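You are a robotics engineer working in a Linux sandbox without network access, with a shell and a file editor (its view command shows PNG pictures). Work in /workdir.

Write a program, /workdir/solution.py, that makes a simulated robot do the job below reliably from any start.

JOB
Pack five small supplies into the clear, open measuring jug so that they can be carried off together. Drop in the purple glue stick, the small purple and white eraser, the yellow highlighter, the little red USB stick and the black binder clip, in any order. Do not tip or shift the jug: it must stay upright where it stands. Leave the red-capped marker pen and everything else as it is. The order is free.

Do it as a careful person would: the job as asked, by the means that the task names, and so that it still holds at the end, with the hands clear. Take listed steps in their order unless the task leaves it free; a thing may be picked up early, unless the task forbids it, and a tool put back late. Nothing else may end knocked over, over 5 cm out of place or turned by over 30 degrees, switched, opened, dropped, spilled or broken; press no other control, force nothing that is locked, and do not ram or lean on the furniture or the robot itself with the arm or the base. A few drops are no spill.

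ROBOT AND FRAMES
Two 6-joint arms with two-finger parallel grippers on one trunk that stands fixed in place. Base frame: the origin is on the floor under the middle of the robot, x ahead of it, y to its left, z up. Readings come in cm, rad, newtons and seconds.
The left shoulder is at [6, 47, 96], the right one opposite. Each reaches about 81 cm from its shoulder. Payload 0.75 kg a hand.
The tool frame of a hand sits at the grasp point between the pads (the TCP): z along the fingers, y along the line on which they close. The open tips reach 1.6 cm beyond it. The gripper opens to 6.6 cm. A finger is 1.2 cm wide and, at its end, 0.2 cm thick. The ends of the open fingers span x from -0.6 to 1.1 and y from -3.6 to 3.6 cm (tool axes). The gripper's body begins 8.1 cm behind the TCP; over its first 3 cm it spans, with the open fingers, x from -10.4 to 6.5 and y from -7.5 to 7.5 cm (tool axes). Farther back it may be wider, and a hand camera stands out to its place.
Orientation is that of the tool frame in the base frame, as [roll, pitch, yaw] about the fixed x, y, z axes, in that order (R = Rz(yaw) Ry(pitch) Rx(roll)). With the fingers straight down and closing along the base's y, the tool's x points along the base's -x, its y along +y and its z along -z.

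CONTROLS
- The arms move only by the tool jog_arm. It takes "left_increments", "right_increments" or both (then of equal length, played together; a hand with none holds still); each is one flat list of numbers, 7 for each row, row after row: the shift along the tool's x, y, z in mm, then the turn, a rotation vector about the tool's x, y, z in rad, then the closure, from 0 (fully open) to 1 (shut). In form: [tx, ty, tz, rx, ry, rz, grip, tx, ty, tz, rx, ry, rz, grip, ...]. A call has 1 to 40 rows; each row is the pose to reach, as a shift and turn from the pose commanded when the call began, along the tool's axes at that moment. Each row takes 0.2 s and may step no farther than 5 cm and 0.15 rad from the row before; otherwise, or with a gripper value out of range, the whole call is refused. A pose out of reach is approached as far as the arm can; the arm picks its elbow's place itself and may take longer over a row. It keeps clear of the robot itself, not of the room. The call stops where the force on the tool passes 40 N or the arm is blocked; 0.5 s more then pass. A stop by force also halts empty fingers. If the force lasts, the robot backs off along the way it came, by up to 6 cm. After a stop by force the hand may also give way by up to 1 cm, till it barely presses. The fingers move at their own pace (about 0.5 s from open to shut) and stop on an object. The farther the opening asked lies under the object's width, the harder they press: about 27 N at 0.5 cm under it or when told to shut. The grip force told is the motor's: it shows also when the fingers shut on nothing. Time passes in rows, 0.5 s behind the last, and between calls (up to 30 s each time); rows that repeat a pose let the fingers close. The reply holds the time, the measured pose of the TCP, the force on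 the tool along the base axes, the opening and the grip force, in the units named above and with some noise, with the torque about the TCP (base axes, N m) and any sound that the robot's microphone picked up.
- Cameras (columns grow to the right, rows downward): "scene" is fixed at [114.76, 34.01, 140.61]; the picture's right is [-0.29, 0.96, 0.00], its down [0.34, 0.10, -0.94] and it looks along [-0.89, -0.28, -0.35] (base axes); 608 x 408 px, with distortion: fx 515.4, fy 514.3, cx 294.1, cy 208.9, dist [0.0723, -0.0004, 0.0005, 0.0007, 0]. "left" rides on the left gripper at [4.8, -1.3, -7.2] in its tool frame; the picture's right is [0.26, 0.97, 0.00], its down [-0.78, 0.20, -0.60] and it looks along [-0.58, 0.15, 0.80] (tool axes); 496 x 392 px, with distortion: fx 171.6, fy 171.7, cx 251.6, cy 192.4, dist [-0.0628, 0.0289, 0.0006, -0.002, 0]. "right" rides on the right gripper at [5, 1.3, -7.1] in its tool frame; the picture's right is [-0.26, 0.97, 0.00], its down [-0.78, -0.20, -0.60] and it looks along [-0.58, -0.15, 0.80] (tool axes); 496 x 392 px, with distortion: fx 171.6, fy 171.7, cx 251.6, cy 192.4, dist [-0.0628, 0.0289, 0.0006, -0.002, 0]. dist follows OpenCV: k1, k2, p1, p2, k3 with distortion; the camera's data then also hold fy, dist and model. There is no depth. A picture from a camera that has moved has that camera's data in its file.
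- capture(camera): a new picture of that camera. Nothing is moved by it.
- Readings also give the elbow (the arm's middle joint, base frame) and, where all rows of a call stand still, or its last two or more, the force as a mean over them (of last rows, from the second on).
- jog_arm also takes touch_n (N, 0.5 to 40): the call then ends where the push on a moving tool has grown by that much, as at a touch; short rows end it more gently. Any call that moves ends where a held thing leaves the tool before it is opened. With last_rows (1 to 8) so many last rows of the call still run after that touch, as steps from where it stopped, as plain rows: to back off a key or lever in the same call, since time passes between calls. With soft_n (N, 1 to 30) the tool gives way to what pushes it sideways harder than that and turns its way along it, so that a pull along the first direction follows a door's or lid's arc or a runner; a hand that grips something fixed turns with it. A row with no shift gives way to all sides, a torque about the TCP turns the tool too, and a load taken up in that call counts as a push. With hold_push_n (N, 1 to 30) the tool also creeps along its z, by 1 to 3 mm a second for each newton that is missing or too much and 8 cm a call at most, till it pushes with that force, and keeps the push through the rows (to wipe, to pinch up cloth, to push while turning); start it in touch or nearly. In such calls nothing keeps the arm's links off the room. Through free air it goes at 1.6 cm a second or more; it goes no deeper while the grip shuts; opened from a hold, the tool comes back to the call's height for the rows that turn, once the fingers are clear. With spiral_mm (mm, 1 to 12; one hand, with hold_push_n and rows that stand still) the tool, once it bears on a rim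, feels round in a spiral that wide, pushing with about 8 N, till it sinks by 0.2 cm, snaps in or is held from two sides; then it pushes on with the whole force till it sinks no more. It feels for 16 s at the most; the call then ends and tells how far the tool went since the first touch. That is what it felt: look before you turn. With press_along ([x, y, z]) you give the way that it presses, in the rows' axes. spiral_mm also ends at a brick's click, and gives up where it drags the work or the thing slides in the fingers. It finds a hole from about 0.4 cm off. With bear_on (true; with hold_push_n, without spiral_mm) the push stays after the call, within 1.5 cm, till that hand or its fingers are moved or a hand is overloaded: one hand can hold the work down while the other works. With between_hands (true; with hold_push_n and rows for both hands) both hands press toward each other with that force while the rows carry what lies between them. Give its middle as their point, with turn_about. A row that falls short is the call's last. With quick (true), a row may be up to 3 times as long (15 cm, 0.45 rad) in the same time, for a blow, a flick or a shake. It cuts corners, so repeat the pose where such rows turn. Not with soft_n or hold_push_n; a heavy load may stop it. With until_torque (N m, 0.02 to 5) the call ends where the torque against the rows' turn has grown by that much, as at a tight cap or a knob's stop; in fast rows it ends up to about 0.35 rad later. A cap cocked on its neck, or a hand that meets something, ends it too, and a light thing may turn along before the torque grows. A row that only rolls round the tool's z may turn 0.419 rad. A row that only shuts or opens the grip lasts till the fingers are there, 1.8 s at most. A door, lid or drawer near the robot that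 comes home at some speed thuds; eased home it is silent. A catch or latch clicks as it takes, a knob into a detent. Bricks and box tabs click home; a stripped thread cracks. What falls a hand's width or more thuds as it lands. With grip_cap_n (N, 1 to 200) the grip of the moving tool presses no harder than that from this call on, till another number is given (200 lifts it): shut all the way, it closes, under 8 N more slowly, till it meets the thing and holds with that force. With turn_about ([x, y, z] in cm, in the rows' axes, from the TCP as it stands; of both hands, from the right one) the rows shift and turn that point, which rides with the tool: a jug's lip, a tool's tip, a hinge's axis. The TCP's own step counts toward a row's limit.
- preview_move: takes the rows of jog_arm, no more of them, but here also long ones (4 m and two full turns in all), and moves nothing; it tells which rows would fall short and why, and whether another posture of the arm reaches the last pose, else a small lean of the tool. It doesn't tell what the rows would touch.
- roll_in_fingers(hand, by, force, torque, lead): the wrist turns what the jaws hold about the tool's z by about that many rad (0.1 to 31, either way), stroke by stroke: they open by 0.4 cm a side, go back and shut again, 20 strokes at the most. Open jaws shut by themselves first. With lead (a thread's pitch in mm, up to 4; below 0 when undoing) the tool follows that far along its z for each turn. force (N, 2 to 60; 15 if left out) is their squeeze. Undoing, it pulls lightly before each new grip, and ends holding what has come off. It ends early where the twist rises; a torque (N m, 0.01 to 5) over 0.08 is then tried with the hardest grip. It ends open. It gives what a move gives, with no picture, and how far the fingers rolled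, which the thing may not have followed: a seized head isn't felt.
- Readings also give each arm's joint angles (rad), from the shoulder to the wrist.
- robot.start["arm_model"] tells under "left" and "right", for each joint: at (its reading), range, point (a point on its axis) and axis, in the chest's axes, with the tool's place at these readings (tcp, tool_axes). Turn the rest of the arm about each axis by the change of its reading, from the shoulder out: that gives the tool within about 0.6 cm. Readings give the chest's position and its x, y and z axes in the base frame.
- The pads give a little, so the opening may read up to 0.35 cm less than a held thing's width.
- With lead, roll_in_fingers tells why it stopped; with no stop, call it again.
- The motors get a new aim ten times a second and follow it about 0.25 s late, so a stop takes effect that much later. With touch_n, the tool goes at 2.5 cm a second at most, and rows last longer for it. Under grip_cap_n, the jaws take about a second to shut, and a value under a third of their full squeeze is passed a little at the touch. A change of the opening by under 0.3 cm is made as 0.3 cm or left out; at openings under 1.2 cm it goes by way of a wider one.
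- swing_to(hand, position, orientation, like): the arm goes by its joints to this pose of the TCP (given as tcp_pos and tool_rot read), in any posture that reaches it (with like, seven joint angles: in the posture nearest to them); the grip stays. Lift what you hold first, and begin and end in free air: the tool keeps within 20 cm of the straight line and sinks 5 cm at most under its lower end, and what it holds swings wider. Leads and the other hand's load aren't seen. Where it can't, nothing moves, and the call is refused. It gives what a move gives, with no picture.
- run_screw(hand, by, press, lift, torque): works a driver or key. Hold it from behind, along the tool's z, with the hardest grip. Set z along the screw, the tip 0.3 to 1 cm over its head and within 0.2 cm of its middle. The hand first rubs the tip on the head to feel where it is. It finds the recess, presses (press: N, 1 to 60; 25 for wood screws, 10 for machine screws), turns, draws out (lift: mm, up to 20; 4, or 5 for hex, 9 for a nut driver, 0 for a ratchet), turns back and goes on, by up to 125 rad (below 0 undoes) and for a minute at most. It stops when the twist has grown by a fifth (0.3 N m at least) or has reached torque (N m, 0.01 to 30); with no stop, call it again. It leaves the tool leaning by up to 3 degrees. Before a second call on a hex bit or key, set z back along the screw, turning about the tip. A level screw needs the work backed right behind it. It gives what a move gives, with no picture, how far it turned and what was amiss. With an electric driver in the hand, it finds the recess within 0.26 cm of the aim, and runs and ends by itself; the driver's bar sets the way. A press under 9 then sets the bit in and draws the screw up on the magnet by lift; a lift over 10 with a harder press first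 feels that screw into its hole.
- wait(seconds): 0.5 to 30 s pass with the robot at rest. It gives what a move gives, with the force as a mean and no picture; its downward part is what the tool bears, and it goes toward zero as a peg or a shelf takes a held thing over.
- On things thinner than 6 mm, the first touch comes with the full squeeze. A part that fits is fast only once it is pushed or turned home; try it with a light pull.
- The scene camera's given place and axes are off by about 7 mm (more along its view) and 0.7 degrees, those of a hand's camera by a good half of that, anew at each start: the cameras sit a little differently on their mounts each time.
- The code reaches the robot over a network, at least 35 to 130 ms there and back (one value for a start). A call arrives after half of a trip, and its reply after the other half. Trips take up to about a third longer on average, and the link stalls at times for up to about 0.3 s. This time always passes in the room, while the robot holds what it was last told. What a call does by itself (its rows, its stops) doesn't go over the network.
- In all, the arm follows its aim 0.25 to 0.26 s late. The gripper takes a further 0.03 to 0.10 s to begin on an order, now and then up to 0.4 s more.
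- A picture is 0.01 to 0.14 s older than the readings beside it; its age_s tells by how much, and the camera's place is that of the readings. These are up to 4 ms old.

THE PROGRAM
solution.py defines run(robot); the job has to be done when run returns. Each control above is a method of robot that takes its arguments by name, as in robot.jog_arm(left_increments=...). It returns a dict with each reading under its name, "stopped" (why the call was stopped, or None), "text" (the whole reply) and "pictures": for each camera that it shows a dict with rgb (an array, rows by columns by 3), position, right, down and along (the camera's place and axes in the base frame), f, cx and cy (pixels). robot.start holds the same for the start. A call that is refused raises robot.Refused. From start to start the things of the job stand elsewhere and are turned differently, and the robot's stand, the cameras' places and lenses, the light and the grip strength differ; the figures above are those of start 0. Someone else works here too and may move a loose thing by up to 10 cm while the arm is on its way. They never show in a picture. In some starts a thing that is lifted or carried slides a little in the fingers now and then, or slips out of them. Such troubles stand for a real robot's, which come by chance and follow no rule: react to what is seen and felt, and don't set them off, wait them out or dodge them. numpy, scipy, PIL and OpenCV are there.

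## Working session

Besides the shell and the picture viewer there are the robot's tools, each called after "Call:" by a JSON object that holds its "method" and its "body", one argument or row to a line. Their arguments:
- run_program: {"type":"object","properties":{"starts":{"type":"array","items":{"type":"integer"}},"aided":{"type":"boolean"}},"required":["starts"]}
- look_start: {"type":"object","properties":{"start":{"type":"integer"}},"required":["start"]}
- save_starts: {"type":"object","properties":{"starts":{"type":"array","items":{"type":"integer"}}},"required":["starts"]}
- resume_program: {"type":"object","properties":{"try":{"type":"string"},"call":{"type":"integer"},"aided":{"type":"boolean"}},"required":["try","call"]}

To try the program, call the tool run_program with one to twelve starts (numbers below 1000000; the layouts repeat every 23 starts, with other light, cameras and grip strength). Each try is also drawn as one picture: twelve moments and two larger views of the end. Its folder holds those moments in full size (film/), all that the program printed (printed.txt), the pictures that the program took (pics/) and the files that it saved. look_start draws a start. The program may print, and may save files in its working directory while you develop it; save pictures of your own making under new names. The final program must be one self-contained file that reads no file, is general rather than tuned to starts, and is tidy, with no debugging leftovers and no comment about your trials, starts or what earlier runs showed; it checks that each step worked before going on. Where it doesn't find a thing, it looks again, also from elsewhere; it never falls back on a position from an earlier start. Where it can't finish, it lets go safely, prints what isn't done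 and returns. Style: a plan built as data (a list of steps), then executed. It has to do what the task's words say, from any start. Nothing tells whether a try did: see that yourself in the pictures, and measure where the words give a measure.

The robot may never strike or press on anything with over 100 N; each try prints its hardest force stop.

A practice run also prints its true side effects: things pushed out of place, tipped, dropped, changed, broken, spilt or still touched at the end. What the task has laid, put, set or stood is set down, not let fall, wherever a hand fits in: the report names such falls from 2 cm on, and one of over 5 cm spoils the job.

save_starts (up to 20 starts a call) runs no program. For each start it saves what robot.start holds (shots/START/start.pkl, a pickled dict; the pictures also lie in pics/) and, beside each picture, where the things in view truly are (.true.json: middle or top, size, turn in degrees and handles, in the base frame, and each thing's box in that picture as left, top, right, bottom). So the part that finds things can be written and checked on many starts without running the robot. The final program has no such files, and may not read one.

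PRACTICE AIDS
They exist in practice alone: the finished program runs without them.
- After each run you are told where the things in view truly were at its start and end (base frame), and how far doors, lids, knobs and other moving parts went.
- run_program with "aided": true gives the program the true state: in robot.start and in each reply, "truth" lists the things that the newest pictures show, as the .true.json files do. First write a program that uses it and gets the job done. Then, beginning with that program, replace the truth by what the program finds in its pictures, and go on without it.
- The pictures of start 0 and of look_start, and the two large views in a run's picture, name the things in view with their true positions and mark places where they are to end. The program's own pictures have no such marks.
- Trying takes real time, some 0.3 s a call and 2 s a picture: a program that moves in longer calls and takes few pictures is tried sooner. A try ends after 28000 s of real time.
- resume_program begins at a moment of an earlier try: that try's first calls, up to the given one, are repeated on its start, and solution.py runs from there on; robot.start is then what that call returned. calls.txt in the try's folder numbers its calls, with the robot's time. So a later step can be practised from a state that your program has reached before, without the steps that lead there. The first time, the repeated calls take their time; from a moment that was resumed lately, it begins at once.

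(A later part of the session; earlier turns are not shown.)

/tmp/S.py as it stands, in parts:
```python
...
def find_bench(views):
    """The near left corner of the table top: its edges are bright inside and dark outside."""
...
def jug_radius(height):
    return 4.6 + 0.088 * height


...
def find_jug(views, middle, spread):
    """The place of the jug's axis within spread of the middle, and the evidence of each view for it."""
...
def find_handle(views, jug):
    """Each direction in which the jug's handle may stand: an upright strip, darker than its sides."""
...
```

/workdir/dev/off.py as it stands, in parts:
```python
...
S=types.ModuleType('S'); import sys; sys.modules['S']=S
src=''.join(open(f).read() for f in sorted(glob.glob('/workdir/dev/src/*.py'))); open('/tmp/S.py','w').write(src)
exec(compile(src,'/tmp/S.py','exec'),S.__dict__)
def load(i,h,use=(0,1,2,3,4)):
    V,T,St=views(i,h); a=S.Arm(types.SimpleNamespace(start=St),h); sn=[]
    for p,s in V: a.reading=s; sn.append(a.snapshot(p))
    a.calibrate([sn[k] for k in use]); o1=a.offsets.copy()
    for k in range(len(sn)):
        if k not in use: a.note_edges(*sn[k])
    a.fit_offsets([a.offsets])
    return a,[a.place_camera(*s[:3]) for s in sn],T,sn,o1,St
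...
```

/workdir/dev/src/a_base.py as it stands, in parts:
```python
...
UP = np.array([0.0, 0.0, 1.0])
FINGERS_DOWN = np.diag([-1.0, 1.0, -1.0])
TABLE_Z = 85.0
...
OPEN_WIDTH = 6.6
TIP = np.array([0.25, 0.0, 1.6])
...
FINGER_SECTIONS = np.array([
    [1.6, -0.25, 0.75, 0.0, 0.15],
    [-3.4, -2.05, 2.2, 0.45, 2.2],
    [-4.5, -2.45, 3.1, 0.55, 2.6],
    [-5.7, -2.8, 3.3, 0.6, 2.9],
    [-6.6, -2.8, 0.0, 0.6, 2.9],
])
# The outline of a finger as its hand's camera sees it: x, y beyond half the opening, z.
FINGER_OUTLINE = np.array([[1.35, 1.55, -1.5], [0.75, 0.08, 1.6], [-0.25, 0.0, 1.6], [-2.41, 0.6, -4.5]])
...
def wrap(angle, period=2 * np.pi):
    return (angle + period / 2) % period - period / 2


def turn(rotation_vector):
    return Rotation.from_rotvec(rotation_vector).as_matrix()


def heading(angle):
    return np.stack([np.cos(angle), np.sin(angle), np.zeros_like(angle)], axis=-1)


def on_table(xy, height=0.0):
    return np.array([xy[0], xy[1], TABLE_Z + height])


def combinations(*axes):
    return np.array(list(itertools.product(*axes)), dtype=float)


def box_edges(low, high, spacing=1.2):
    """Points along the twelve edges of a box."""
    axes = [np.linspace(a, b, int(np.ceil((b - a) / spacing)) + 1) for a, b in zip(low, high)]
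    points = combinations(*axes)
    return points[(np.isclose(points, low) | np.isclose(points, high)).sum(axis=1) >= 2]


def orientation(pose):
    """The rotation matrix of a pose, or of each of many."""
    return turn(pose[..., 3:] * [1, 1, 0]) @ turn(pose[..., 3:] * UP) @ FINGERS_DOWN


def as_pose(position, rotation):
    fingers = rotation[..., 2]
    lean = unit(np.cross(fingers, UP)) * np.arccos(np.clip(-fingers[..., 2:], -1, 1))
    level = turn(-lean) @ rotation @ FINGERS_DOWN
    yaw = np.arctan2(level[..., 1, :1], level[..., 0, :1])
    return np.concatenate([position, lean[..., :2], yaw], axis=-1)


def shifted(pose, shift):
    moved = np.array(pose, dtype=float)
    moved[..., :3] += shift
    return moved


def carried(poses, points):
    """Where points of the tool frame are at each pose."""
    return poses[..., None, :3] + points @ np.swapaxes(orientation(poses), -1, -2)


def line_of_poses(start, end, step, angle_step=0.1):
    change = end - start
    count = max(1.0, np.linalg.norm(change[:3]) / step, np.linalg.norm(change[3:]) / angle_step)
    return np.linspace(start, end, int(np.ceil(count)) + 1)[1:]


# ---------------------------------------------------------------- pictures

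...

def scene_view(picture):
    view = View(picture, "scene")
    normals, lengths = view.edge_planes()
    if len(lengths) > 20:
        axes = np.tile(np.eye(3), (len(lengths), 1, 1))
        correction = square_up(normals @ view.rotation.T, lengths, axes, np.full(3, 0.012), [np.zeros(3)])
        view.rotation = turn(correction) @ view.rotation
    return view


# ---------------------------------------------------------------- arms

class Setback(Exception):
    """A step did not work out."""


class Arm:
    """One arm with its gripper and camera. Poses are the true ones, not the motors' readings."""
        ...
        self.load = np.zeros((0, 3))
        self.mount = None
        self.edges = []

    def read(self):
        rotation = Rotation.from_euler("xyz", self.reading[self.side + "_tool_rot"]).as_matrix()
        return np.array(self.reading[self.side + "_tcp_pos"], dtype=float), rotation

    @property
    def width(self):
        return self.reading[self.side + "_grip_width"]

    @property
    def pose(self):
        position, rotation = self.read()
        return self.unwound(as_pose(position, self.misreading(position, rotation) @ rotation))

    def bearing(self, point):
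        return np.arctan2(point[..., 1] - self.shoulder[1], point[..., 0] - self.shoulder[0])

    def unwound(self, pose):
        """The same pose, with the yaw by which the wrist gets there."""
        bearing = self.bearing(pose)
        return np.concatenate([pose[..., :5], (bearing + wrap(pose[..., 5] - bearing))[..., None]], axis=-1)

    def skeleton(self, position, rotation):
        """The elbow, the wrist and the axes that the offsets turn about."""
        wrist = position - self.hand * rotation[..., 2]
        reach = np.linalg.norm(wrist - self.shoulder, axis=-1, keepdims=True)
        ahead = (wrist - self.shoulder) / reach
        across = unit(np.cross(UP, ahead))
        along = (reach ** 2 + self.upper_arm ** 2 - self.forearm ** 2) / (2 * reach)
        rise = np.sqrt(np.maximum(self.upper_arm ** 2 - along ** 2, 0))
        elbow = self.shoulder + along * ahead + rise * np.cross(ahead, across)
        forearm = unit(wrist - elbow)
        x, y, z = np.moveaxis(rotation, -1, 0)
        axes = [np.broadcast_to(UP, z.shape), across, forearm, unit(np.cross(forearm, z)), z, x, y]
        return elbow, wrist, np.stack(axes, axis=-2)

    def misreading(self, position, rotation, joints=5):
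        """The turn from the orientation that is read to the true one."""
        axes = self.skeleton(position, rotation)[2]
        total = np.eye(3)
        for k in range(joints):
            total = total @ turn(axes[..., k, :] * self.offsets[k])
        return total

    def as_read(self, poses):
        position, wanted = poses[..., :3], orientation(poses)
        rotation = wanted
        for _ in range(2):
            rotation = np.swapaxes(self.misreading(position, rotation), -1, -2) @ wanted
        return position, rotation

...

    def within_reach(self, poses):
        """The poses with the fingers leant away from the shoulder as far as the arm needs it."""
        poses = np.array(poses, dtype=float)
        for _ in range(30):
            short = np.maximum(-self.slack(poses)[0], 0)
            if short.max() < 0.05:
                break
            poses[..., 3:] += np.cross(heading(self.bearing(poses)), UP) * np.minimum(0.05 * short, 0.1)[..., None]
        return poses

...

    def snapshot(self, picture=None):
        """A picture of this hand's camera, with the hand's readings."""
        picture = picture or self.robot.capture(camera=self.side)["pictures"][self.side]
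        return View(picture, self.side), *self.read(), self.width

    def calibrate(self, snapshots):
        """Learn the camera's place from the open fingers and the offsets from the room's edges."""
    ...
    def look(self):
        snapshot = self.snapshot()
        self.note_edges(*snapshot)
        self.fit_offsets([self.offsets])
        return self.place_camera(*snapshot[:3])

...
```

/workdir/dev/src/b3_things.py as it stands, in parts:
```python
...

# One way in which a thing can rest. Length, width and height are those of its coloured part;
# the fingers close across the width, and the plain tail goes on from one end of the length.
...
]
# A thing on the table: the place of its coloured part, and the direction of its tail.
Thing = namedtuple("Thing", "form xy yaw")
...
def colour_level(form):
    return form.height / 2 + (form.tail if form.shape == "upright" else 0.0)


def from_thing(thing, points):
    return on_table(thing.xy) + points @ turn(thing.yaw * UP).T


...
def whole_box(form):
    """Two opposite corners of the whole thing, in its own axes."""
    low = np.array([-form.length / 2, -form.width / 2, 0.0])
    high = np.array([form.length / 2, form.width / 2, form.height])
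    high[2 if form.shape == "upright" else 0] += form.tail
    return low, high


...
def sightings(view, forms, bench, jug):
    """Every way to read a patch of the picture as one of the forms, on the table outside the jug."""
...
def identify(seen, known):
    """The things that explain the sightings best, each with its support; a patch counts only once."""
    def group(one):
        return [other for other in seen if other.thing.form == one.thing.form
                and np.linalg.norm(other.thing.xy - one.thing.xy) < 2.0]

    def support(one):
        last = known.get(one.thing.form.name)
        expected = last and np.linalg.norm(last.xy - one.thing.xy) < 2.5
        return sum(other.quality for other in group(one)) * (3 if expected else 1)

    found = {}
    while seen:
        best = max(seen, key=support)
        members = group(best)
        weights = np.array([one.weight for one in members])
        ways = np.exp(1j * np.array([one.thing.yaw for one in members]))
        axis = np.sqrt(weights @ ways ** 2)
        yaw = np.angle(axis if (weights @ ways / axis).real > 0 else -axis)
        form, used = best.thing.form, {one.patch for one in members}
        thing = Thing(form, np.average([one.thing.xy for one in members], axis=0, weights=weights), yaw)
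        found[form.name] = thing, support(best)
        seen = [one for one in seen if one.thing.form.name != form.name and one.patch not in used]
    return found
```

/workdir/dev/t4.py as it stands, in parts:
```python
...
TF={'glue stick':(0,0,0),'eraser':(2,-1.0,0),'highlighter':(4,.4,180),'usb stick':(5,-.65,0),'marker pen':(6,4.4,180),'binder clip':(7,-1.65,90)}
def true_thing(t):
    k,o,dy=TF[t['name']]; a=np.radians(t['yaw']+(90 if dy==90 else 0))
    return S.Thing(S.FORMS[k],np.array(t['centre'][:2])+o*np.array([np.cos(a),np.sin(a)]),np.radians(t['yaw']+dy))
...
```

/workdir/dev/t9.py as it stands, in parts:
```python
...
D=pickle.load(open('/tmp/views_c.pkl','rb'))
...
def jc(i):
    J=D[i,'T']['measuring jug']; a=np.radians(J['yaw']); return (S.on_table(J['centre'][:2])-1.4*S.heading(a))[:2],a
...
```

```bash
cd /workdir/dev; python - <<'E'
p='src/a_base.py'; s=open(p).read()
a=s.index('def scene_view'); b=s.index('# ---------------------------------------------------------------- arms')
s=s[:a]+s[b:]
a=s.index('def line_of_poses'); b=s.index('# ---------------------------------------------------------------- pictures')
s=s[:a]+'''def leaning(position, yaw, lean):
    """The pose whose fingers close level and lean away from the camera's side."""
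    yaw, lean = np.asarray(yaw, dtype=float), np.asarray(lean, dtype=float)
    return np.concatenate([position, np.cross(heading(yaw), UP) * lean[..., None] + yaw[..., None] * UP], axis=-1)


def drawn_back(poses, distance):
    return shifted(poses, -np.asarray(distance)[..., None] * orientation(poses)[..., 2])


def paced(poses, step, angle_step=0.1):
    """Evenly spaced poses along the line through the given ones, without the first."""
    change = np.diff(poses, axis=0)
    steps = np.maximum(np.linalg.norm(change[:, :3], axis=1) / step, np.linalg.norm(change[:, 3:], axis=1) / angle_step)
    passed = np.append(0, np.cumsum(steps + 1e-6))
    stations = np.linspace(0, passed[-1], int(np.ceil(passed[-1])) + 1)[1:]
    return np.column_stack([np.interp(stations, passed, column) for column in np.transpose(poses)])


'''+s[b:]
a=s.index('    @property\n    def pose'); b=s.index('    def skeleton')
s=s[:a]+'''    @property
    def pose(self):
        position, rotation = self.read()
        pose = as_pose(position, self.misreading(position, rotation) @ rotation)
        return self.unwound(pose, self.reading[self.side + "_joint angles"][-1])

    @property
    def shape(self):
        return np.vstack([gripper_points(self.opening), self.load])

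    def bearing(self, point):
        return np.arctan2(point[..., 1] - self.shoulder[1], point[..., 0] - self.shoulder[0])

    def unwound(self, pose, wrist_roll=0.0):
        """The same pose, with the yaw by which the wrist gets there."""
        middle = self.bearing(pose) - wrist_roll
        return np.concatenate([pose[..., :5], (middle + wrap(pose[..., 5] - middle))[..., None]], axis=-1)

'''+s[b:]
a=s.index('    def within_reach'); b=s.index('    def snapshot')
s=s[:a]+'''    def within_reach(self, poses, distance=0.0):
        """The poses drawn back by distance, the fingers leant away from the shoulder as far as the arm needs it."""
        poses = np.array(poses, dtype=float)
        away = np.cross(heading(self.bearing(poses)), UP)
        for _ in range(30):
            short = np.maximum(-self.slack(drawn_back(poses, distance))[0], 0)
            if short.max() < 0.05:
                break
            poses[..., 3:] += away * np.minimum(short / (self.hand + distance), 0.1)[..., None]
        return drawn_back(poses, distance)

    def jog(self, increments, **options):
        rows = np.column_stack([increments, np.full(len(increments), 1 - self.opening / OPEN_WIDTH)])
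        self.reading = self.robot.jog_arm(**{self.side + "_increments": rows.ravel().tolist()}, **options)
        return self.reading["stopped"]

    def follow(self, poses, step=2.5, **options):
        """Move through the poses, by step each row. Returns why the move was stopped, if it was."""
        while len(poses):
            poses = paced(np.vstack([self.pose, poses]), step)
            position, rotation = self.read()
            positions, rotations = self.as_read(poses[:20])
            turns = Rotation.from_matrix(rotation.T @ rotations).as_rotvec()
            if self.jog(np.hstack([10 * (positions - position) @ rotation, turns]), **options):
                return self.reading["stopped"]
            poses = poses[20:]
        return None

    def move(self, poses, step=2.5, tolerance=0.8):
        """Move through the poses, and make up for what the soft joints lack of the last one."""
        goal = np.atleast_2d(poses)[-1]
        for _ in range(4):
            if self.follow(poses, step):
                raise Setback(self.reading["stopped"])
            if np.linalg.norm((self.pose - goal) * [1, 1, 0.6, 5, 5, 3]) < tolerance:
                return
            poses = goal
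        if np.linalg.norm((self.pose - goal)[:3]) > tolerance + 1.0:
            raise Setback(f"the {self.side} hand does not get where it should")

    def set_opening(self, opening):
        self.opening = float(np.clip(opening, 0, OPEN_WIDTH))
        self.jog(np.zeros((3, 6)))

'''+s[b:]
s=s.replace('''class Setback(Exception):''','''def gripper_points(opening):
    """Points along the edges of the fingers and of the gripper's body, in the tool frame."""
    levels = np.arange(TIP[2], FINGER_SECTIONS[-1, 0], -0.8)
    sections = [np.interp(-levels, -FINGER_SECTIONS[:, 0], column) for column in FINGER_SECTIONS.T]
    finger = np.vstack([combinations((x0, x1), (y0, y1), [z]) for z, x0, x1, y0, y1 in zip(*sections)])
    finger[:, 1] += opening / 2
    return np.vstack([finger, finger * [1, -1, 1], *(box_edges(low, high, 1.6) for low, high in GRIPPER_BODY)])


class Setback(Exception):''')
s=s.replace('''# The outline of a finger as''','''# Opposite corners of the gripper's rail, its camera, its housing and the wrist.
GRIPPER_BODY = [
    ((-2.4, -7.5, -11.3), (2.4, 7.5, -8.1)),
    ((4.0, -3.0, -11.0), (6.7, 3.0, -7.0)),
    ((-12.5, -2.3, -16.0), (-6.0, 2.3, -10.8)),
    ((-3.2, -3.2, -24.0), (3.2, 3.2, -11.3)),
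]
# The outline of a finger as''')
open(p,'w').write(s)
p='src/b3_things.py'; s=open(p).read()
a=s.index('# One way'); b=s.index('# A thing on the')
s=s[:a]+'''# One way in which a thing can rest, and how likely that is. Length, width and height are those of its
# coloured part, and the plain tail goes on from one end of the length. The fingers close across the width,
# at one of the grips: distances along the length from the middle of the coloured part.
Form = namedtuple("Form", "name colour shape length width height tail grips odds")
FORMS = [
    Form("glue stick", "purple", "upright", 2.4, 2.4, 3.6, 6.1, [0.0], 1.0),
    Form("glue stick", "purple", "round", 3.6, 2.4, 2.4, 6.1, [3.0, 1.0, 5.0], 0.7),
    Form("eraser", "purple", "block", 3.6, 2.2, 1.2, 2.5, [0.8, -0.6, 2.4], 1.0),
    Form("eraser", "purple", "block", 3.6, 1.2, 2.2, 2.5, [0.8, -0.6, 2.4], 0.6),
    Form("highlighter", "yellow", "round", 11.2, 1.6, 1.6, 0.9, [0.4, -1.8, 2.6], 1.0),
    Form("USB stick", "red", "round", 4.4, 1.9, 0.9, 1.4, [0.3, -1.0, 1.2], 1.0),
    Form("marker pen", "red", "round", 4.3, 1.8, 1.8, 9.0, [], 1.0),
    Form("binder clip", "black", "round", 2.0, 3.2, 1.7, 3.3, [0.0], 1.0),
    Form("binder clip", "black", "block", 1.6, 1.5, 3.2, 3.5, [0.0], 0.5),
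]
'''+s[b:]
s=s.replace("found[form.name] = thing, support(best)","found[form.name] = thing, sum(one.quality for one in members)")
open(p,'w').write(s)
E
cat > src/c_plan.py <<'E'
# ---------------------------------------------------------------- planning moves

# The back of the bench, which the hands keep out of: opposite corners, from the bench's near left corner.
EQUIPMENT = [
    ((27.0, -83.5, 0.0), (34.0, -78.5, 70.0)),
    ((31.5, -160.0, 0.0), (70.0, -78.5, 70.0)),
    ((27.5, -78.5, 0.0), (70.0, -38.0, 2.0)),
]
TRAVEL_ROOM = 2.5

Grasp = namedtuple("Grasp", "arm thing pose opening")


class World:
    """What is known of the bench and of the things on it."""

    def __init__(self):
        self.bench = None
        self.jug = None
        self.handles = []
        self.things = {}
        self.packed = []

    def boxes(self):
        """The obstacles but for the jug's wall: name, origin, yaw, two corners and an extra margin."""
        yield "table", self.bench, 0.0, (-50, -200, -20), (100, 50, 0), 0.0
        for low, high in EQUIPMENT:
            yield "equipment", self.bench, 0.0, low, high, 1.0
        for angle in self.handles:
            yield "handle", self.jug, angle, (5.7, -1.1, 2.0), (10.1, 1.1, 13.2), 1.0
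            yield "spout", self.jug, angle, (-7.3, -1.5, 11.5), (-5.7, 1.5, JUG_HEIGHT), 1.0
        for name, thing in self.things.items():
            yield name, thing.xy, thing.yaw, *whole_box(thing.form), 0.8 if thing.form.shape == "upright" else 0.0

    def room(self, poses, shape, ignore=()):
        """At each pose, how far the points of the shape keep from all obstacles and their margins."""
        points = carried(poses, shape)
        height = points[..., 2] - TABLE_Z
        off_wall = np.linalg.norm(points[..., :2] - self.jug, axis=-1) - jug_radius(np.minimum(height, JUG_HEIGHT))
        least = np.hypot(off_wall + 0.1, np.maximum(height - JUG_HEIGHT, 0)).min(axis=-1) - 1.1
        for name, origin, yaw, low, high, margin in self.boxes():
            if name not in ignore:
                local = (points - on_table(origin)) @ turn(yaw * UP)
                gap = np.maximum(np.maximum(low - local, local - high), 0)
                least = np.minimum(least, np.sqrt(np.einsum("...k,...k", gap, gap).min(axis=-1)) - margin - 0.1)
        return least


def plan_route(world, arm, goal):
    """The roomiest of a few ways to the goal: straight, over the top, or by the free strip of the bench."""
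    shape = arm.shape

    def legs(pose):
        rise = TABLE_Z + JUG_HEIGHT + 4.5 - carried(pose, shape)[:, 2].min()
        high = shifted(pose, max(rise, 0) * UP)
        return [], [high], [high, shifted(high, [world.bench[0] + 10 - high[0], 0, 1.5])]

    start, options = arm.pose, []
    for first, last in itertools.product(legs(start), legs(goal)):
        path = arm.within_reach(paced([start, *first, *last[::-1], goal], 2.0))
        room = np.minimum(world.room(path, shape), arm.slack(path)[1] + TRAVEL_ROOM)
        risk = np.sum(np.maximum(TRAVEL_ROOM - room, 0) ** 3)
        if len(arm.load):
            risk += 0.01 * np.sum(np.maximum(world.bench[0] + 7 - path[:, 0], 0) ** 2)
        if room.min() > min(0.3, room[0] - 0.1):
            options.append((risk + 0.02 * len(path), path))
        if risk < 0.1:
            break
    if not options:
        raise Setback(f"the {arm.side} hand has no free way")
    return min(options, key=lambda option: option[0])[1]


def plan_retreat(world, arm, ignore):
    """The way into free air: straight up or, where that is tighter, back along the fingers."""
    distances = np.arange(1.0, 20)
    poses = np.tile(arm.pose, (len(distances), 1))
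    options = []
    for path in (arm.within_reach(shifted(poses, distances[:, None] * UP)), arm.within_reach(poses, distances)):
        room = world.room(path, arm.shape, ("table", *ignore))
        free = (room > TRAVEL_ROOM) & (distances >= 6)
        count = free.argmax() + 1 if free.any() else len(path)
        options.append((np.sum(np.maximum(1.5 - room[:count], 0) ** 2), path[:count]))
    return min(options, key=lambda option: option[0])[1]


def plan_drop(world, arm, load, width):
    """The pose at which to let go of a load, low in the jug's mouth and end first, and how awkward it is."""
    deepest = min(3.0 + 6.0 * len(world.packed), JUG_HEIGHT - 2.5)
    swing, lean, height = combinations(np.radians([0, -15, 15]), np.radians(np.arange(15, 66, 5)),
                                       np.arange(deepest, JUG_HEIGHT + 1)).T
    poses = leaning(np.zeros((len(lean), 3)), arm.bearing(world.jug) + swing, lean)
    points = carried(poses, load)
    middle, bottom = points.mean(axis=1), points[..., 2].min(axis=1)
    low = points[..., 2:] < bottom[:, None, None] + 1.8
    poses[:, :2] = world.jug - (0.65 * middle + 0.35 * (points * low).sum(axis=1) / low.sum(axis=1))[:, :2]
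    poses[:, 2] = TABLE_Z + height - bottom
    breadth = np.linalg.norm((points - middle[:, None])[..., :2], axis=-1).max(axis=1)
    above = shifted(poses, (JUG_HEIGHT + 1 - height)[:, None] * UP)
    usable = np.flatnonzero((arm.slack(poses)[1] > 0) & (arm.slack(above)[1] > -1) & (breadth < 5.6))
    if len(usable):
        room = world.room(poses[usable], np.vstack([gripper_points(width + 1.4), load]))
        cost = (0.12 * height + 0.7 * np.abs(swing) + 0.5 * lean + 0.6 * np.maximum(breadth - 3.3, 0) ** 2)[usable]
        cost = np.where(room > 0.2, cost + 2 * np.maximum(1.1 - room, 0), np.inf)
        if np.isfinite(cost.min()):
            return poses[usable[cost.argmin()]], cost.min()
    return None, np.inf


def load_of(thing, pose):
    """The thing's box in the frame of a tool that grips it at this pose."""
    return (from_thing(thing, box_edges(*whole_box(thing.form))) - pose[:3]) @ orientation(pose)


def approach(grasp, distances):
    return grasp.arm.within_reach(np.tile(grasp.pose, (len(distances), 1)), np.array(distances, dtype=float))


def possible_grasps(arm, thing):
    """The grasps of a thing that are in the arm's reach, each with how awkward it is."""
    form = thing.form
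    if form.shape == "upright":
        yaws, skews, rolls, pitches, best_pitch = np.arange(0, 360, 15), [0], [0], np.arange(-20, 61, 10), 0.5
    else:
        yaws, skews, rolls, pitches = [0, 180], [0, -12, 12, -25, 25], [0, -7, 7, -14, 14, -22, 22], range(-30, 41, 10)
        best_pitch = -0.3 if form.length + form.tail > 8 else 0.0
    *angles, grip, play = combinations(yaws, skews, rolls, pitches, form.grips, [2.8, 1.5]).T
    yaw, skew, roll, pitch = np.radians(angles)
    opening = np.minimum(form.width + play + 2 * np.abs(skew), OPEN_WIDTH)
    rotation = Rotation.from_euler("xyz", np.column_stack([roll, -pitch, thing.yaw + yaw + skew])).as_matrix()
    rotation = rotation @ FINGERS_DOWN
    target = from_thing(thing, np.outer(grip, [1, 0, 0]) + colour_level(form) * UP)
    tip_height = opening / 2 * np.abs(np.sin(roll)) + 0.5 * np.abs(np.sin(pitch))
    beyond = 1.8 if form.shape == "upright" else ((form.height / 2 - tip_height) / -rotation[:, 2, 2])[:, None]
    poses = arm.unwound(as_pose(target + beyond * rotation[..., 2] - rotation @ TIP, rotation))
    slack, wrist_roll = arm.slack(poses)[1], np.abs(poses[:, 5] - arm.bearing(poses))
    cost = (1.3 * np.abs(pitch - best_pitch) + 5 * np.abs(roll) + 4 * np.abs(skew) + 0.8 * (play < 2)
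            + 0.6 * np.abs(grip - form.grips[0]) / (form.length + form.tail) + 0.1 * wrist_roll
            + 0.2 * np.maximum(1 - slack, 0) + 0.01 * np.linalg.norm(target - arm.shoulder, axis=1))
    holds = tip_height + form.width / 2 * np.abs(np.sin(roll)) < 0.8 * form.height
    return [(cost[k], Grasp(arm, thing, poses[k], opening[k])) for k in np.flatnonzero(holds & (slack > 0))]


def plan_grasp(world, arms, thing, failed):
    """The easiest grasp that has room and from which the thing can go into the jug, unlike those that failed."""
    def repeats(grasp):
        return sum(old.arm is grasp.arm and np.linalg.norm((old.pose - grasp.pose) * [1, 1, 1, 5, 5, 5]) < 2.5
                   for old in failed)

    options = [(cost + 1.5 * repeats(grasp), grasp) for arm in arms for cost, grasp in possible_grasps(arm, thing)]
    best, least, give_up, ignore = None, np.inf, np.inf, ("table", thing.form.name)
    for cost, grasp in sorted(options, key=lambda option: option[0]):
        if cost > give_up:
            break
        shape = gripper_points(grasp.opening)
        room = world.room(grasp.pose, shape, ignore)
        if room < 0.1 or cost + 1.5 * max(1.5 - room, 0) ** 2 > give_up:
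            continue
        path = approach(grasp, np.linspace(0, HOVER, 9))
        room = world.room(path, shape, ignore).min()
        if room < 0.1 or grasp.arm.slack(path)[1].min() < -0.5:
            continue
        cost += 1.5 * max(1.5 - room, 0) ** 2
        drop_cost = plan_drop(world, grasp.arm, load_of(thing, grasp.pose), thing.form.width)[1]
        if cost + drop_cost < least:
            best, least, give_up = grasp, cost + drop_cost, cost + max(drop_cost - 2.0, 0.3)
    if best is None:
        raise Setback(f"no hand can get at the {thing.form.name}")
    return best


def viewpoints(world, arm, xy, distance, lean):
    """Poses with room from which the arm's camera looks at a place; those well over the bench come first."""
    yaws = arm.bearing(xy) - arm.outward * np.radians([0, 20, 40, -25, 70])
    aims = leaning(np.tile(on_table(xy), (len(yaws), 1)), yaws, np.full(len(yaws), lean))
    found = []
    for aim in aims:
        poses = arm.within_reach(np.tile(aim, (8, 1)), distance + 2.0 * np.arange(8))
        found.extend(poses[(world.room(poses, arm.shape) > TRAVEL_ROOM) & (arm.slack(poses)[1] > -0.1)][:1])
    return sorted(found, key=lambda pose: max(world.bench[0] + 6 - pose[0], 0) if len(arm.load) else 0)


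E
cat > src/d_job.py <<'E'
# ---------------------------------------------------------------- the job

SUPPLIES = ["highlighter", "glue stick", "eraser", "USB stick", "binder clip"]
HOVER = 16.0
ATTEMPTS = 7
# Where the left hand first looks around from: x, y, z, yaw and lean. The right hand mirrors it.
LOOKOUTS = [(31, 38, 112, 0.0, 0.05), (33, 20, 112, -0.45, 0.1), (41, 30, 113, -1.57, 0.0), (40, 15, 112, -1.2, 0.2)]
REST = (28, 42, 114, 0.0, 0.0)


class Job:
    """The steps of the job. Each raises Setback unless it finds that it has worked."""

    def __init__(self, robot):
        self.arms = {side: Arm(robot, side) for side in ("left", "right")}
        self.world = World()
        self.arm = None
        self.grasp = None
        self.survey = []
        self.jug_views = {side: [] for side in self.arms}
        self.close_views = []
        self.last_seen = {}
        self.failed_grasps = []

    # Moving and looking.

    def station(self, arm, x, y, z, yaw, lean):
        return arm.within_reach(leaning([x, arm.outward * y, z], arm.outward * yaw, lean))

    def travel(self, arm, goal, tolerance=1.5):
        """Take the arm to the goal, once the other one is out of the way."""
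        if self.arm not in (None, arm):
            self.rest()
        self.arm = arm
        if self.world.jug is None:
            arm.move(arm.within_reach(paced([arm.pose, goal], 2.0)), tolerance=3.0)
        else:
            arm.move(plan_route(self.world, arm, goal), tolerance=tolerance)

    def retreat(self, *ignore):
        self.arm.move(plan_retreat(self.world, self.arm, ignore), step=1.5, tolerance=1.0)

    def rest(self):
        if self.arm:
            self.travel(self.arm, self.station(self.arm, *REST), tolerance=3.0)
            self.arm = None

    def notice(self, views, support, packed_too=False):
        """Take note of the things that the views show on the table, and return their names."""
        world = self.world
        forms = [form for form in FORMS if packed_too or form.name not in world.packed]
        seen = [one for view in views for one in sightings(view, forms, world.bench, world.jug)]
        found = {name: thing for name, (thing, quality) in identify(seen, world.things).items() if quality > support}
        world.things.update(found)
        world.packed = [name for name in world.packed if name not in found]
        return set(found)

    def sweep(self, near=None):
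        """Views of the whole work strip, one by one, starting near a place."""
        places = [np.array([self.world.bench[0] + depth, y]) for y in (-36, -20, -6, 6, 20, 36) for depth in (7, 20)]
        if near is not None:
            places = [near] + sorted(places, key=lambda xy: (xy[1] * near[1] < 0, np.linalg.norm(xy - near)))
        for xy in places:
            arm = self.arms["left" if xy[1] > 0 else "right"]
            for pose in viewpoints(self.world, arm, xy, 24.0, 0.0)[:1]:
                self.travel(arm, pose, tolerance=3.0)
                if arm.opening < OPEN_WIDTH:
                    arm.set_opening(OPEN_WIDTH)
                yield arm.look()

    # Getting to know the bench.

    def look_around(self, side):
        arm = self.arms[side]
        snapshots = [arm.snapshot()]
        for lookout in LOOKOUTS:
            self.travel(arm, self.station(arm, *lookout))
            snapshots.append(arm.snapshot())
        self.survey += arm.calibrate(snapshots)

    def locate_bench(self):
        self.world.bench = find_bench(self.survey)
        if self.world.bench is None:
            raise Setback("the edges of the bench are not to be seen")
        place, evidence = find_jug(self.survey, np.array([self.world.bench[0] + 13.5, 0]), (10.5, 25))
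        if np.sum(evidence > 0.35) < 2:
            raise Setback("the jug is not to be seen")
        self.world.jug = place
        self.world.handles = find_handle(self.survey, place)

    def locate_jug(self, side=None):
        """Measure the jug's place with the camera of the hand that is to reach into it."""
        arm, world = self.arms.get(side, self.arm), self.world
        for pose in viewpoints(world, arm, world.jug, 24.0, 0.42):
            self.travel(arm, pose)
            view = arm.look()
            place, (there,) = find_jug([view], world.jug, (1.5, 1.5))
            other, (elsewhere,) = find_jug([view], np.array([world.bench[0] + 13.5, world.jug[1]]), (10.5, 12))
            log("jug", place, there, other, elsewhere)
            if elsewhere > max(0.4, there + 0.1):
                place, there = other, elsewhere
                self.jug_views = {side: [] for side in self.arms}
            if there > 0.25:
                self.jug_views[arm.side].append(view)
                world.jug = find_jug(self.jug_views[arm.side], place, (1.0, 1.0))[0]
                log("  fused", world.jug)
                return
        raise Setback("the jug is not to be seen")

    def locate_things(self):
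        views = self.survey + self.jug_views["left"] + self.jug_views["right"]
        self.world.handles = find_handle(views, self.world.jug)
        self.notice(views, 0.15)
        log("bench", self.world.bench, "handles", np.degrees(self.world.handles), list(self.world.things))

    # Packing one thing.

    def find(self, name):
        if name in self.world.things:
            return
        views = []
        for view in self.sweep(self.last_seen.get(name)):
            views.append(view)
            if name in self.notice(views, 0.3):
                return
        if name not in self.notice(views, 0.12):
            raise Setback(f"the {name} is not to be seen on the table")

    def aim(self, name):
        """Look at the thing from where the hand is, and bring the grasp into line with it."""
        before, pose = self.world.things[name], self.grasp.pose
        self.last_seen[name] = before.xy
        if name not in self.notice([self.arm.look()], 0.1):
            del self.world.things[name]
            raise Setback(f"the {name} is not where it was")
        now = self.world.things[name]
        turned = 0.0 if now.form.shape == "upright" else wrap(now.yaw - before.yaw, np.pi)
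        log("  aim", now.xy, now.xy - before.xy, np.degrees(wrap(now.yaw - before.yaw)))
        if now.form != before.form or np.linalg.norm(now.xy - before.xy) > 2.0 or abs(turned) > 0.2:
            self.grasp = None
            raise Setback(f"the {name} lies otherwise than it did")
        rotation = turn(turned * UP)
        pose = np.append(on_table(now.xy) + rotation @ (pose[:3] - on_table(before.xy)), rotation @ pose[3:] + turned * UP)
        self.grasp = self.grasp._replace(thing=now, pose=pose)
        path = approach(self.grasp, np.linspace(0, HOVER, 9))
        if self.world.room(path, gripper_points(self.grasp.opening), ("table", name)).min() < 0:
            raise Setback(f"the hand has no room at the {name}")

    def hover(self, name):
        self.grasp = plan_grasp(self.world, self.arms.values(), self.world.things[name], self.failed_grasps)
        log(name, self.grasp.arm.side, self.grasp.pose[:3], np.degrees(self.grasp.pose[3:]), self.grasp.opening)
        self.travel(self.grasp.arm, approach(self.grasp, [HOVER])[0], tolerance=0.8)
        self.arm.set_opening(self.grasp.opening)
        self.aim(name)

    def close_in(self, name):
        self.arm.move(approach(self.grasp, np.linspace(HOVER - 1, 5.5, 6)), step=1.5, tolerance=0.5)
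        self.aim(name)

    def grip(self, name):
        arm, thing, pose, _ = self.grasp
        if thing.form.shape == "upright":
            arm.move(approach(self.grasp, [4.5]), step=1.0, tolerance=0.3)
            arm.move(approach(self.grasp, [3, 1.5, 0]), step=0.7, tolerance=0.3)
        else:
            arm.move(approach(self.grasp, [4, 2.6]), step=0.8, tolerance=0.25)
            self.touch_down(pose)
        arm.set_opening(0.0)
        log("  grip", arm.pose[:3] - pose[:3], np.degrees(arm.pose[3:] - pose[3:]), arm.width)
        if not any(abs(arm.width + 0.1 - form.width) < 0.55 for form in FORMS if form.name == name):
            raise Setback(f"the fingers did not get the {name}")
        arm.load = load_of(self.world.things.pop(name), arm.pose)
        arm.load[:, 1] -= arm.load[:, 1].mean()

    def touch_down(self, pose):
        """Go down to the pose until the table is felt, and take the push off again."""
        arm = self.arm
        for _ in range(4):
            before = arm.pose[2]
            touched = arm.follow([drawn_back(pose, min(0.4, before - pose[2])), shifted(pose, -1.6 * UP)], 0.25, touch_n=4)
            log("  touch", arm.pose[2] - pose[2], arm.reading[arm.side + "_ft_force"], bool(touched))
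            if touched and before - arm.pose[2] < 0.15:
                break
        if arm.pose[2] > pose[2] + 1.1:
            raise Setback("the fingers met something above the table")
        arm.follow(shifted(arm.pose, 0.25 * UP))

    def check_hold(self, name):
        self.last_seen[name] = self.arm.pose[:2]
        if self.arm.width < 0.5:
            raise Setback(f"the {name} has slipped from the fingers")

    def lift(self, name):
        self.retreat()
        self.check_hold(name)

    def carry(self, name):
        self.locate_jug()
        self.check_hold(name)

    def drop(self, name):
        arm = self.arm
        pose, cost = plan_drop(self.world, arm, arm.load, arm.width)
        if pose is None:
            raise Setback(f"the {name} does not go into the jug as it is held")
        rise = TABLE_Z + JUG_HEIGHT + 3.5 - carried(pose, arm.shape)[:, 2].min()
        path = arm.within_reach(np.linspace(shifted(pose, rise * UP), pose, 8))
        self.travel(arm, path[0], tolerance=0.6)
        arm.move(path[1:3], step=1.0, tolerance=0.4)
        arm.move(path[3:], step=1.0, tolerance=0.5)
        log("  drop", pose[:3], np.degrees(pose[3:]), cost, arm.pose[:3] - pose[:3], arm.width)
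        self.check_hold(name)
        arm.set_opening(arm.width + 1.4)
        arm.load, self.grasp = arm.load[:0], None
        self.world.packed.append(name)
        arm.move(path[-2::-1], step=1.0, tolerance=1.0)

    def confirm(self, name):
        self.locate_jug()
        if name in self.notice(self.jug_views[self.arm.side][-1:], 0.4, packed_too=True):
            raise Setback(f"the {name} has landed beside the jug")

    def recover(self, name):
        """After a setback: put down what is held, and get the hand into free air."""
        arm, grasp, self.grasp = self.arm, self.grasp, None
        if arm is None or self.world.jug is None:
            return
        if len(arm.load) and arm.width < 0.5:
            self.last_seen[name], arm.load, grasp = arm.pose[:2], arm.load[:0], None
        if len(arm.load):
            self.retreat()
            self.travel(arm, approach(grasp, [HOVER])[0], tolerance=0.8)
            arm.move(approach(grasp, np.linspace(HOVER, 2.6, 6)), step=1.5)
            self.touch_down(grasp.pose)
            self.world.things[name], arm.load = grasp.thing, arm.load[:0]
        if grasp:
            self.failed_grasps.append(grasp)
            arm.set_opening(grasp.opening)
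        if self.world.room(arm.pose, arm.shape) < TRAVEL_ROOM:
            self.retreat(name)


Step = namedtuple("Step", "action arguments")


def packing_steps(job, name):
    actions = [job.find, job.hover, job.close_in, job.grip, job.lift, job.carry, job.drop, job.confirm]
    return [Step(action, (name,)) for action in actions]


def run(robot):
    job = Job(robot)
    plan = [Step(job.look_around, ("left",)), Step(job.look_around, ("right",)), Step(job.locate_bench, ()),
            Step(job.locate_jug, ("left",)), Step(job.locate_jug, ("right",)), Step(job.locate_things, ())]
    for name in SUPPLIES:
        plan += packing_steps(job, name)
    plan.append(Step(job.rest, ()))
    tries = dict.fromkeys(SUPPLIES, 1)
    while plan:
        step = plan.pop(0)
        try:
            step.action(*step.arguments)
        except (Setback, robot.Refused) as setback:
            print(f"{step.action.__name__}: {setback}")
            name = step.arguments[0]
            job.recover(name)
            plan = [other for other in plan if other.arguments != step.arguments]
            tries[name] += 1
            if tries[name] < 4:
                plan = packing_steps(job, name) + plan
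    print("packed", job.world.packed)
E
cat > recorder.py <<'E'


# dev only
import pickle as _pk, time as _tm, traceback as _tb
np.set_printoptions(precision=2, suppress=True, linewidth=200)
_LOG = []
_N = [0, 0.0]
_print = print
def log(*a):
    _LOG.append('%3d %5.1f ' % tuple(_N) + ' '.join('%.2f' % x if isinstance(x, float) else str(x) for x in a))
def print(*a):
    log('PRINT', *a); _print(str(a[0])[:110], *a[1:])
_identify = identify
def identify(seen, known):
    f = _identify(seen, known)
    log('    saw', ' '.join('%s%d(%.1f,%.1f)%.2f' % (n[:3], FORMS.index(t.form), *t.xy, q) for n, (t, q) in f.items()))
    return f
class _Rec:
    def __init__(s, r): s.r = r; s.start = r.start; s.Refused = r.Refused; s.calls = [('start', {}, r.start)]
    def __getattr__(s, n):
        def f(**k):
            try: o = getattr(s.r, n)(**k)
            except s.Refused as e:
                s.calls.append((n, k, str(e))); raise
            s.calls.append((n, k, o)); _N[0] = len(s.calls) - 1; _N[1] = o.get('time_s', _N[1])
            if o.get('stopped') and 'touch_n' not in k: log('STOP', o['stopped'])
            ex = [l for l in o.get('text', '').split('\n') if l and not l.startswith(('left', 'right', 'time', 'chest', 'stopped'))]
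            if ex and n != 'capture': log('TEXT', ex)
            return o
        return f
_run = run
def run(robot):
    r = _Rec(robot); t = _tm.process_time()
    try: _run(r)
    except Exception: _print(_tb.format_exc()[-700:]); log(_tb.format_exc())
    finally:
        _print('calls', _N, 'cpu %.0f' % (_tm.process_time() - t))
        open('log.txt', 'w').write('\n'.join(_LOG) + '\n'); _pk.dump(r.calls, open('log.pkl', 'wb'))
E
cat > build.py <<'E'
import glob,sys,re
s=''.join(open(f).read() for f in sorted(glob.glob('/workdir/dev/src/*.py')))
if 'final' in sys.argv: s=re.sub(r'^ *log\(.*\n','',s,flags=re.M)
else: s+=open('/workdir/dev/recorder.py').read()
for f in sys.argv[1:]:
    if f.endswith('.py'): s+=open(f).read()
compile(s,'solution.py','exec'); open('/workdir/solution.py','w').write(s); print(len(s.split('\n')),'lines')
E
python build.py; python - <<'E'
import pickle
L=pickle.load(open('/workdir/runs/004_start0/log.pkl','rb')); print(L[0].keys(), L[0]['arm_model']['left']['range'])
E
```

```text
1212 lines
dict_keys(['stopped', 'text', 'time_s', 'left_tcp_pos', 'left_tool_rot', 'left_ft_force', 'left_moment', 'left_grip_width', 'left_gripper_force', 'left_joint angles', 'left_elbow', 'right_tcp_pos', 'right_tool_rot', 'right_ft_force', 'right_moment', 'right_grip_width', 'right_gripper_force', 'right_joint angles', 'right_elbow', 'chest position', 'chest axes', 'truth', 'pictures', 'arm_model']) [[-3.05433, 3.05433], [-1.81514, 1.22173], [0.0, 0.0], [0.03491, 3.10669], [-3.05433, 3.05433], [-1.8326, 2.19911], [-3.05433, 3.05433]]
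```

```bash
cd /workdir/dev; cat > t12.py <<'E'
from t4 import *
from t9 import jc
for i in range(12):
    T=D[i,'T']; St=pickle.load(open(f'/workdir/runs/003_start{i}/log.pkl','rb'))[0]
    arms=[S.Arm(types.SimpleNamespace(start=St),h) for h in('left','right')]
    w=S.World(); w.bench=np.array(T['marker pen']['centre'][:2])+[-14,31]; w.jug,a=jc(i); w.handles=[a-.05,a+.05]
    w.things={t.form.name:t for t in [true_thing(T[n]) for n in TF]}
    for n in S.SUPPLIES:
        t0=time.time()
        try: g=S.plan_grasp(w,arms,w.things[n],[])
        except S.Setback as e: print(i,e,w.things[n].xy,time.time()-t0); continue
        room=w.room(S.approach(g,np.linspace(0,16,9)),S.gripper_points(g.opening),('table',n)).min()
        L=S.load_of(g.thing,g.pose); p,c=S.plan_drop(w,g.arm,L,g.thing.form.width); P=S.carried(p,L)
        eul=Rot.from_matrix(S.orientation(g.pose)@S.FINGERS_DOWN).as_euler('xyz',degrees=True)
        print(i,n[:4],g.arm.side[0],g.pose[:2].round(),'rpy',(eul*[1,-1,1]).round(),'skew %.0f'%np.degrees(S.wrap(np.radians(eul[2])-g.thing.yaw,np.pi)),'op %.1f room %.1f'%(g.opening,room),'| drop z %.1f lean %.0f low %.1f br %.1f c %.1f'%(p[2],np.degrees(np.hypot(*p[3:5])),P[:,2].min()-85,np.linalg.norm((P-P.mean(0))[:,:2],axis=1).max(),c),'%.1fs'%(time.time()-t0))
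        del w.things[n]; w.packed.append(n)
E
python t12.py
```

```text
0 high r [ 47. -25.] rpy [  0. -30. 139.] skew -0 op 4.4 room 1.9 | drop z 99.8 lean 35 low 6.0 br 3.4 c 1.1 0.5s
0 glue l [52.  4.] rpy [  0.  30. -77.] skew 0 op 5.2 room 2.3 | drop z 101.9 lean 20 low 9.0 br 2.4 c 1.3 0.2s
0 eras l [34. 17.] rpy [  0.  20. -24.] skew 0 op 5.0 room 1.3 | drop z 101.2 lean 15 low 14.0 br 3.3 c 1.8 0.1s
0 USB  r [ 34. -15.] rpy [  0. -10. -41.] skew 0 op 4.7 room 1.5 | drop z 100.1 lean 15 low 12.0 br 3.0 c 1.6 0.2s
0 bind r [ 39. -33.] rpy [ 0. -0. 87.] skew 0 op 6.0 room 10.6 | drop z 101.2 lean 40 low 12.0 br 3.0 c 1.8 0.1s
1 high r [ 46. -28.] rpy [ -0. -20. 119.] skew -0 op 4.4 room 2.5 | drop z 100.4 lean 40 low 7.0 br 3.8 c 1.3 0.7s
1 glue l [54. 21.] rpy [  0.  30. -24.] skew -45 op 5.2 room 4.4 | drop z 101.9 lean 25 low 9.0 br 2.1 c 1.3 0.8s
1 eras l [35. 23.] rpy [  0.  -0. -83.] skew 0 op 5.0 room 1.4 | drop z 99.7 lean 15 low 12.0 br 3.3 c 1.6 0.1s
1 USB  r [ 33. -24.] rpy [  0.  -0. 129.] skew 0 op 4.7 room 1.4 | drop z 99.8 lean 20 low 12.0 br 3.0 c 1.6 0.1s
1 bind r [ 39. -21.] rpy [  0.  -0. -93.] skew 0 op 6.0 room 4.7 | drop z 100.9 lean 20 low 14.0 br 3.2 c 1.9 0.1s
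2 high r [ 49. -25.] rpy [   0.  -20. -126.] skew 0 op 4.4 room 3.1 | drop z 100.4 lean 40 low 7.0 br 3.8 c 1.3 0.3s
2 glue l [54. 25.] rpy [ -0.  30. -18.] skew 30 op 5.2 room 4.2 | drop z 102.0 lean 20 low 9.0 br 2.5 c 1.3 0.9s
2 eras l [35. 19.] rpy [ -0.  20. -47.] skew 0 op 5.0 room 1.9 | drop z 101.2 lean 15 low 14.0 br 3.3 c 1.8 0.1s
2 USB  r [ 40. -17.] rpy [ 0. -0. 29.] skew 0 op 4.7 room 3.9 | drop z 100.4 lean 20 low 13.0 br 3.0 c 1.7 0.1s
2 bind r [ 36. -25.] rpy [  0.  -0. -15.] skew 0 op 6.0 room 9.2 | drop z 101.2 lean 40 low 12.0 br 3.0 c 1.8 0.1s
3 high r [ 58. -17.] rpy [ 22. -20. -86.] skew 0 op 3.1 room 0.9 | drop z 101.2 lean 45 low 9.0 br 3.8 c 1.6 1.3s
3 glue l [56.  9.] rpy [  0.  30. -39.] skew -90 op 5.2 room 4.8 | drop z 102.0 lean 40 low 9.0 br 2.4 c 1.4 0.3s
3 eras l [55. 16.] rpy [   0.   -0. -106.] skew -0 op 5.0 room 2.7 | drop z 100.5 lean 35 low 12.0 br 3.0 c 1.7 0.2s
3 USB  r [ 40. -19.] rpy [  0. -10. -83.] skew -0 op 4.7 room 1.5 | drop z 100.1 lean 15 low 12.0 br 3.0 c 1.6 0.1s
3 bind r [ 43. -31.] rpy [ 0. -0. 31.] skew -0 op 6.0 room 5.7 | drop z 101.2 lean 40 low 12.0 br 3.0 c 1.8 0.1s
4 high r [ 49. -30.] rpy [  0. -20. -85.] skew 0 op 4.4 room 2.9 | drop z 100.4 lean 40 low 7.0 br 3.8 c 1.3 0.3s
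4 glue l [44. 18.] rpy [  0.  30. -37.] skew 60 op 5.2 room 4.8 | drop z 101.9 lean 25 low 9.0 br 2.1 c 1.3 0.8s
4 eras l [44. 12.] rpy [  0. -10.  97.] skew 0 op 5.0 room 1.4 | drop z 100.1 lean 25 low 12.0 br 3.0 c 1.7 0.1s
4 USB  r [ 39. -15.] rpy [ 7. -0. 42.] skew 0 op 4.7 room 1.1 | drop z 99.9 lean 15 low 12.0 br 3.1 c 1.6 0.1s
4 bind r [ 40. -24.] rpy [ 0. -0. 75.] skew -0 op 6.0 room 3.3 | drop z 101.9 lean 15 low 15.0 br 3.2 c 1.9 0.1s
5 high r [ 50. -11.] rpy [ -7. -10. 162.] skew 0 op 4.4 room 1.3 | drop z 101.8 lean 50 low 12.0 br 3.9 c 2.1 0.3s
5 glue l [55. 15.] rpy [ -0.  30. -33.] skew -45 op 5.2 room 3.0 | drop z 102.0 lean 20 low 9.0 br 2.5 c 1.3 0.5s
5 eras l [38. 18.] rpy [ -0.  20. -45.] skew 0 op 5.0 room 1.4 | drop z 101.1 lean 15 low 14.0 br 3.3 c 1.8 0.1s
5 USB  r [ 39. -13.] rpy [ 0. -0. -9.] skew 0 op 4.7 room 1.6 | drop z 100.0 lean 25 low 12.0 br 3.0 c 1.7 0.1s
5 bind r [ 53. -24.] rpy [ 7. 30. -5.] skew -0 op 6.0 room 1.3 | drop z 100.4 lean 25 low 13.0 br 3.2 c 1.8 0.1s
6 high r [ 42. -15.] rpy [   0.  -20. -120.] skew 0 op 4.4 room 1.6 | drop z 101.9 lean 50 low 8.0 br 2.9 c 1.4 0.4s
6 glue l [57. 26.] rpy [ -0.  30. -16.] skew -30 op 5.2 room 3.8 | drop z 102.0 lean 20 low 9.0 br 2.5 c 1.3 0.7s
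6 eras l [32. 21.] rpy [  0.  -0. -86.] skew -0 op 5.0 room 3.6 | drop z 99.5 lean 15 low 12.0 br 3.3 c 1.6 0.1s
6 USB  r [ 35. -15.] rpy [ 0. -0. 49.] skew 0 op 4.7 room 1.7 | drop z 101.0 lean 40 low 13.0 br 2.7 c 1.9 0.1s
6 bind r [ 49. -32.] rpy [   0.   -0. -100.] skew 0 op 6.0 room 2.9 | drop z 101.3 lean 45 low 12.0 br 2.9 c 1.8 0.1s
7 high r [ 51. -35.] rpy [ -7. -30. 121.] skew 0 op 4.4 room 0.9 | drop z 100.0 lean 35 low 6.0 br 3.5 c 1.1 1.6s
7 glue l [55.  4.] rpy [  0.  30. -38.] skew 75 op 5.2 room 3.1 | drop z 102.0 lean 35 low 9.0 br 2.1 c 1.4 0.2s
7 eras l [34.  6.] rpy [ 0. -0. 59.] skew 0 op 5.0 room 1.3 | drop z 101.3 lean 35 low 12.0 br 3.0 c 1.7 0.2s
7 USB  r [ 46. -25.] rpy [  7.  -0. -45.] skew 0 op 4.7 room 1.4 | drop z 99.8 lean 15 low 12.0 br 3.1 c 1.6 0.2s
7 bind r [ 37. -27.] rpy [   0.   -0. -115.] skew 0 op 6.0 room 5.4 | drop z 101.2 lean 40 low 12.0 br 3.0 c 1.8 0.1s
8 high r [ 41. -22.] rpy [  0. -20. 145.] skew 0 op 4.4 room 4.1 | drop z 100.4 lean 40 low 7.0 br 3.8 c 1.3 0.7s
8 glue l [53. 14.] rpy [  0.  30. -58.] skew -30 op 5.2 room 2.3 | drop z 102.0 lean 20 low 9.0 br 2.5 c 1.3 0.4s
8 eras l [33. 21.] rpy [ 0. -0. 81.] skew 0 op 5.0 room 5.0 | drop z 99.5 lean 15 low 12.0 br 3.3 c 1.6 0.2s
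8 USB  r [ 43. -13.] rpy [  0.  -0. 179.] skew 0 op 4.7 room 1.5 | drop z 100.9 lean 15 low 14.0 br 3.1 c 1.8 0.1s
8 bind r [ 41. -32.] rpy [ 0. -0. 76.] skew 0 op 6.0 room 9.6 | drop z 101.2 lean 40 low 12.0 br 3.0 c 1.8 0.1s
9 high r [ 48. -19.] rpy [   0.  -30. -111.] skew 0 op 4.4 room 1.8 | drop z 100.7 lean 35 low 7.0 br 3.4 c 1.1 0.4s
9 glue l [35. 12.] rpy [  0.  30. -47.] skew -90 op 5.2 room 7.8 | drop z 101.9 lean 30 low 9.0 br 1.7 c 1.3 0.7s
9 eras l [43. 21.] rpy [  0.  -0. -95.] skew 0 op 5.0 room 2.8 | drop z 100.5 lean 20 low 13.0 br 3.3 c 1.7 0.1s
9 USB  r [ 33. -20.] rpy [ 0. -0. 54.] skew 0 op 4.7 room 2.2 | drop z 99.7 lean 20 low 12.0 br 3.0 c 1.6 0.1s
9 bind r [ 52. -31.] rpy [ 14. -10. -58.] skew -0 op 6.0 room 0.8 | drop z 102.2 lean 30 low 12.0 br 3.1 c 1.7 0.2s
10 high r [ 48. -35.] rpy [   0.  -20. -128.] skew 0 op 4.4 room 4.3 | drop z 100.4 lean 40 low 7.0 br 3.8 c 1.3 0.5s
10 glue l [54. 17.] rpy [ -0.  30. -35.] skew 30 op 5.2 room 4.8 | drop z 102.0 lean 35 low 9.0 br 2.1 c 1.4 0.6s
10 eras l [34.  9.] rpy [  0.  -0. -19.] skew 0 op 5.0 room 3.8 | drop z 100.8 lean 30 low 13.0 br 3.1 c 1.8 0.1s
10 USB  r [ 51. -21.] rpy [  0. -20.  84.] skew 12 op 5.1 room 0.9 | drop z 100.7 lean 15 low 12.0 br 2.9 c 1.6 0.5s
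10 bind r [ 34. -38.] rpy [  0.  -0. 101.] skew 0 op 6.0 room 9.5 | drop z 101.2 lean 40 low 12.0 br 3.0 c 1.8 0.1s
11 high r [ 57. -18.] rpy [ 14. -10. -78.] skew -12 op 4.8 room 1.5 | drop z 102.8 lean 60 low 11.0 br 3.7 c 2.1 0.5s
11 glue l [59. 20.] rpy [ -0.  30. -21.] skew -60 op 5.2 room 4.8 | drop z 102.1 lean 45 low 9.0 br 2.9 c 1.5 0.4s
11 eras l [44.  8.] rpy [  0. -10. 173.] skew 0 op 5.0 room 1.3 | drop z 101.7 lean 45 low 12.0 br 2.5 c 1.8 0.2s
11 USB  r [ 40. -15.] rpy [  0.  -0. -62.] skew -0 op 4.7 room 2.7 | drop z 100.2 lean 30 low 12.0 br 2.9 c 1.7 0.1s
11 bind r [ 49. -33.] rpy [  0.  -0. 129.] skew 0 op 6.0 room 5.1 | drop z 101.3 lean 45 low 12.0 br 2.9 c 1.8 0.1s
```

```bash
cd /workdir/dev; wc -l src/*
```

```text
  444 src/a_base.py
   28 src/b1_bench.py
   71 src/b2_jug.py
  177 src/b3_things.py
  182 src/c_plan.py
  271 src/d_job.py
 1173 total
```

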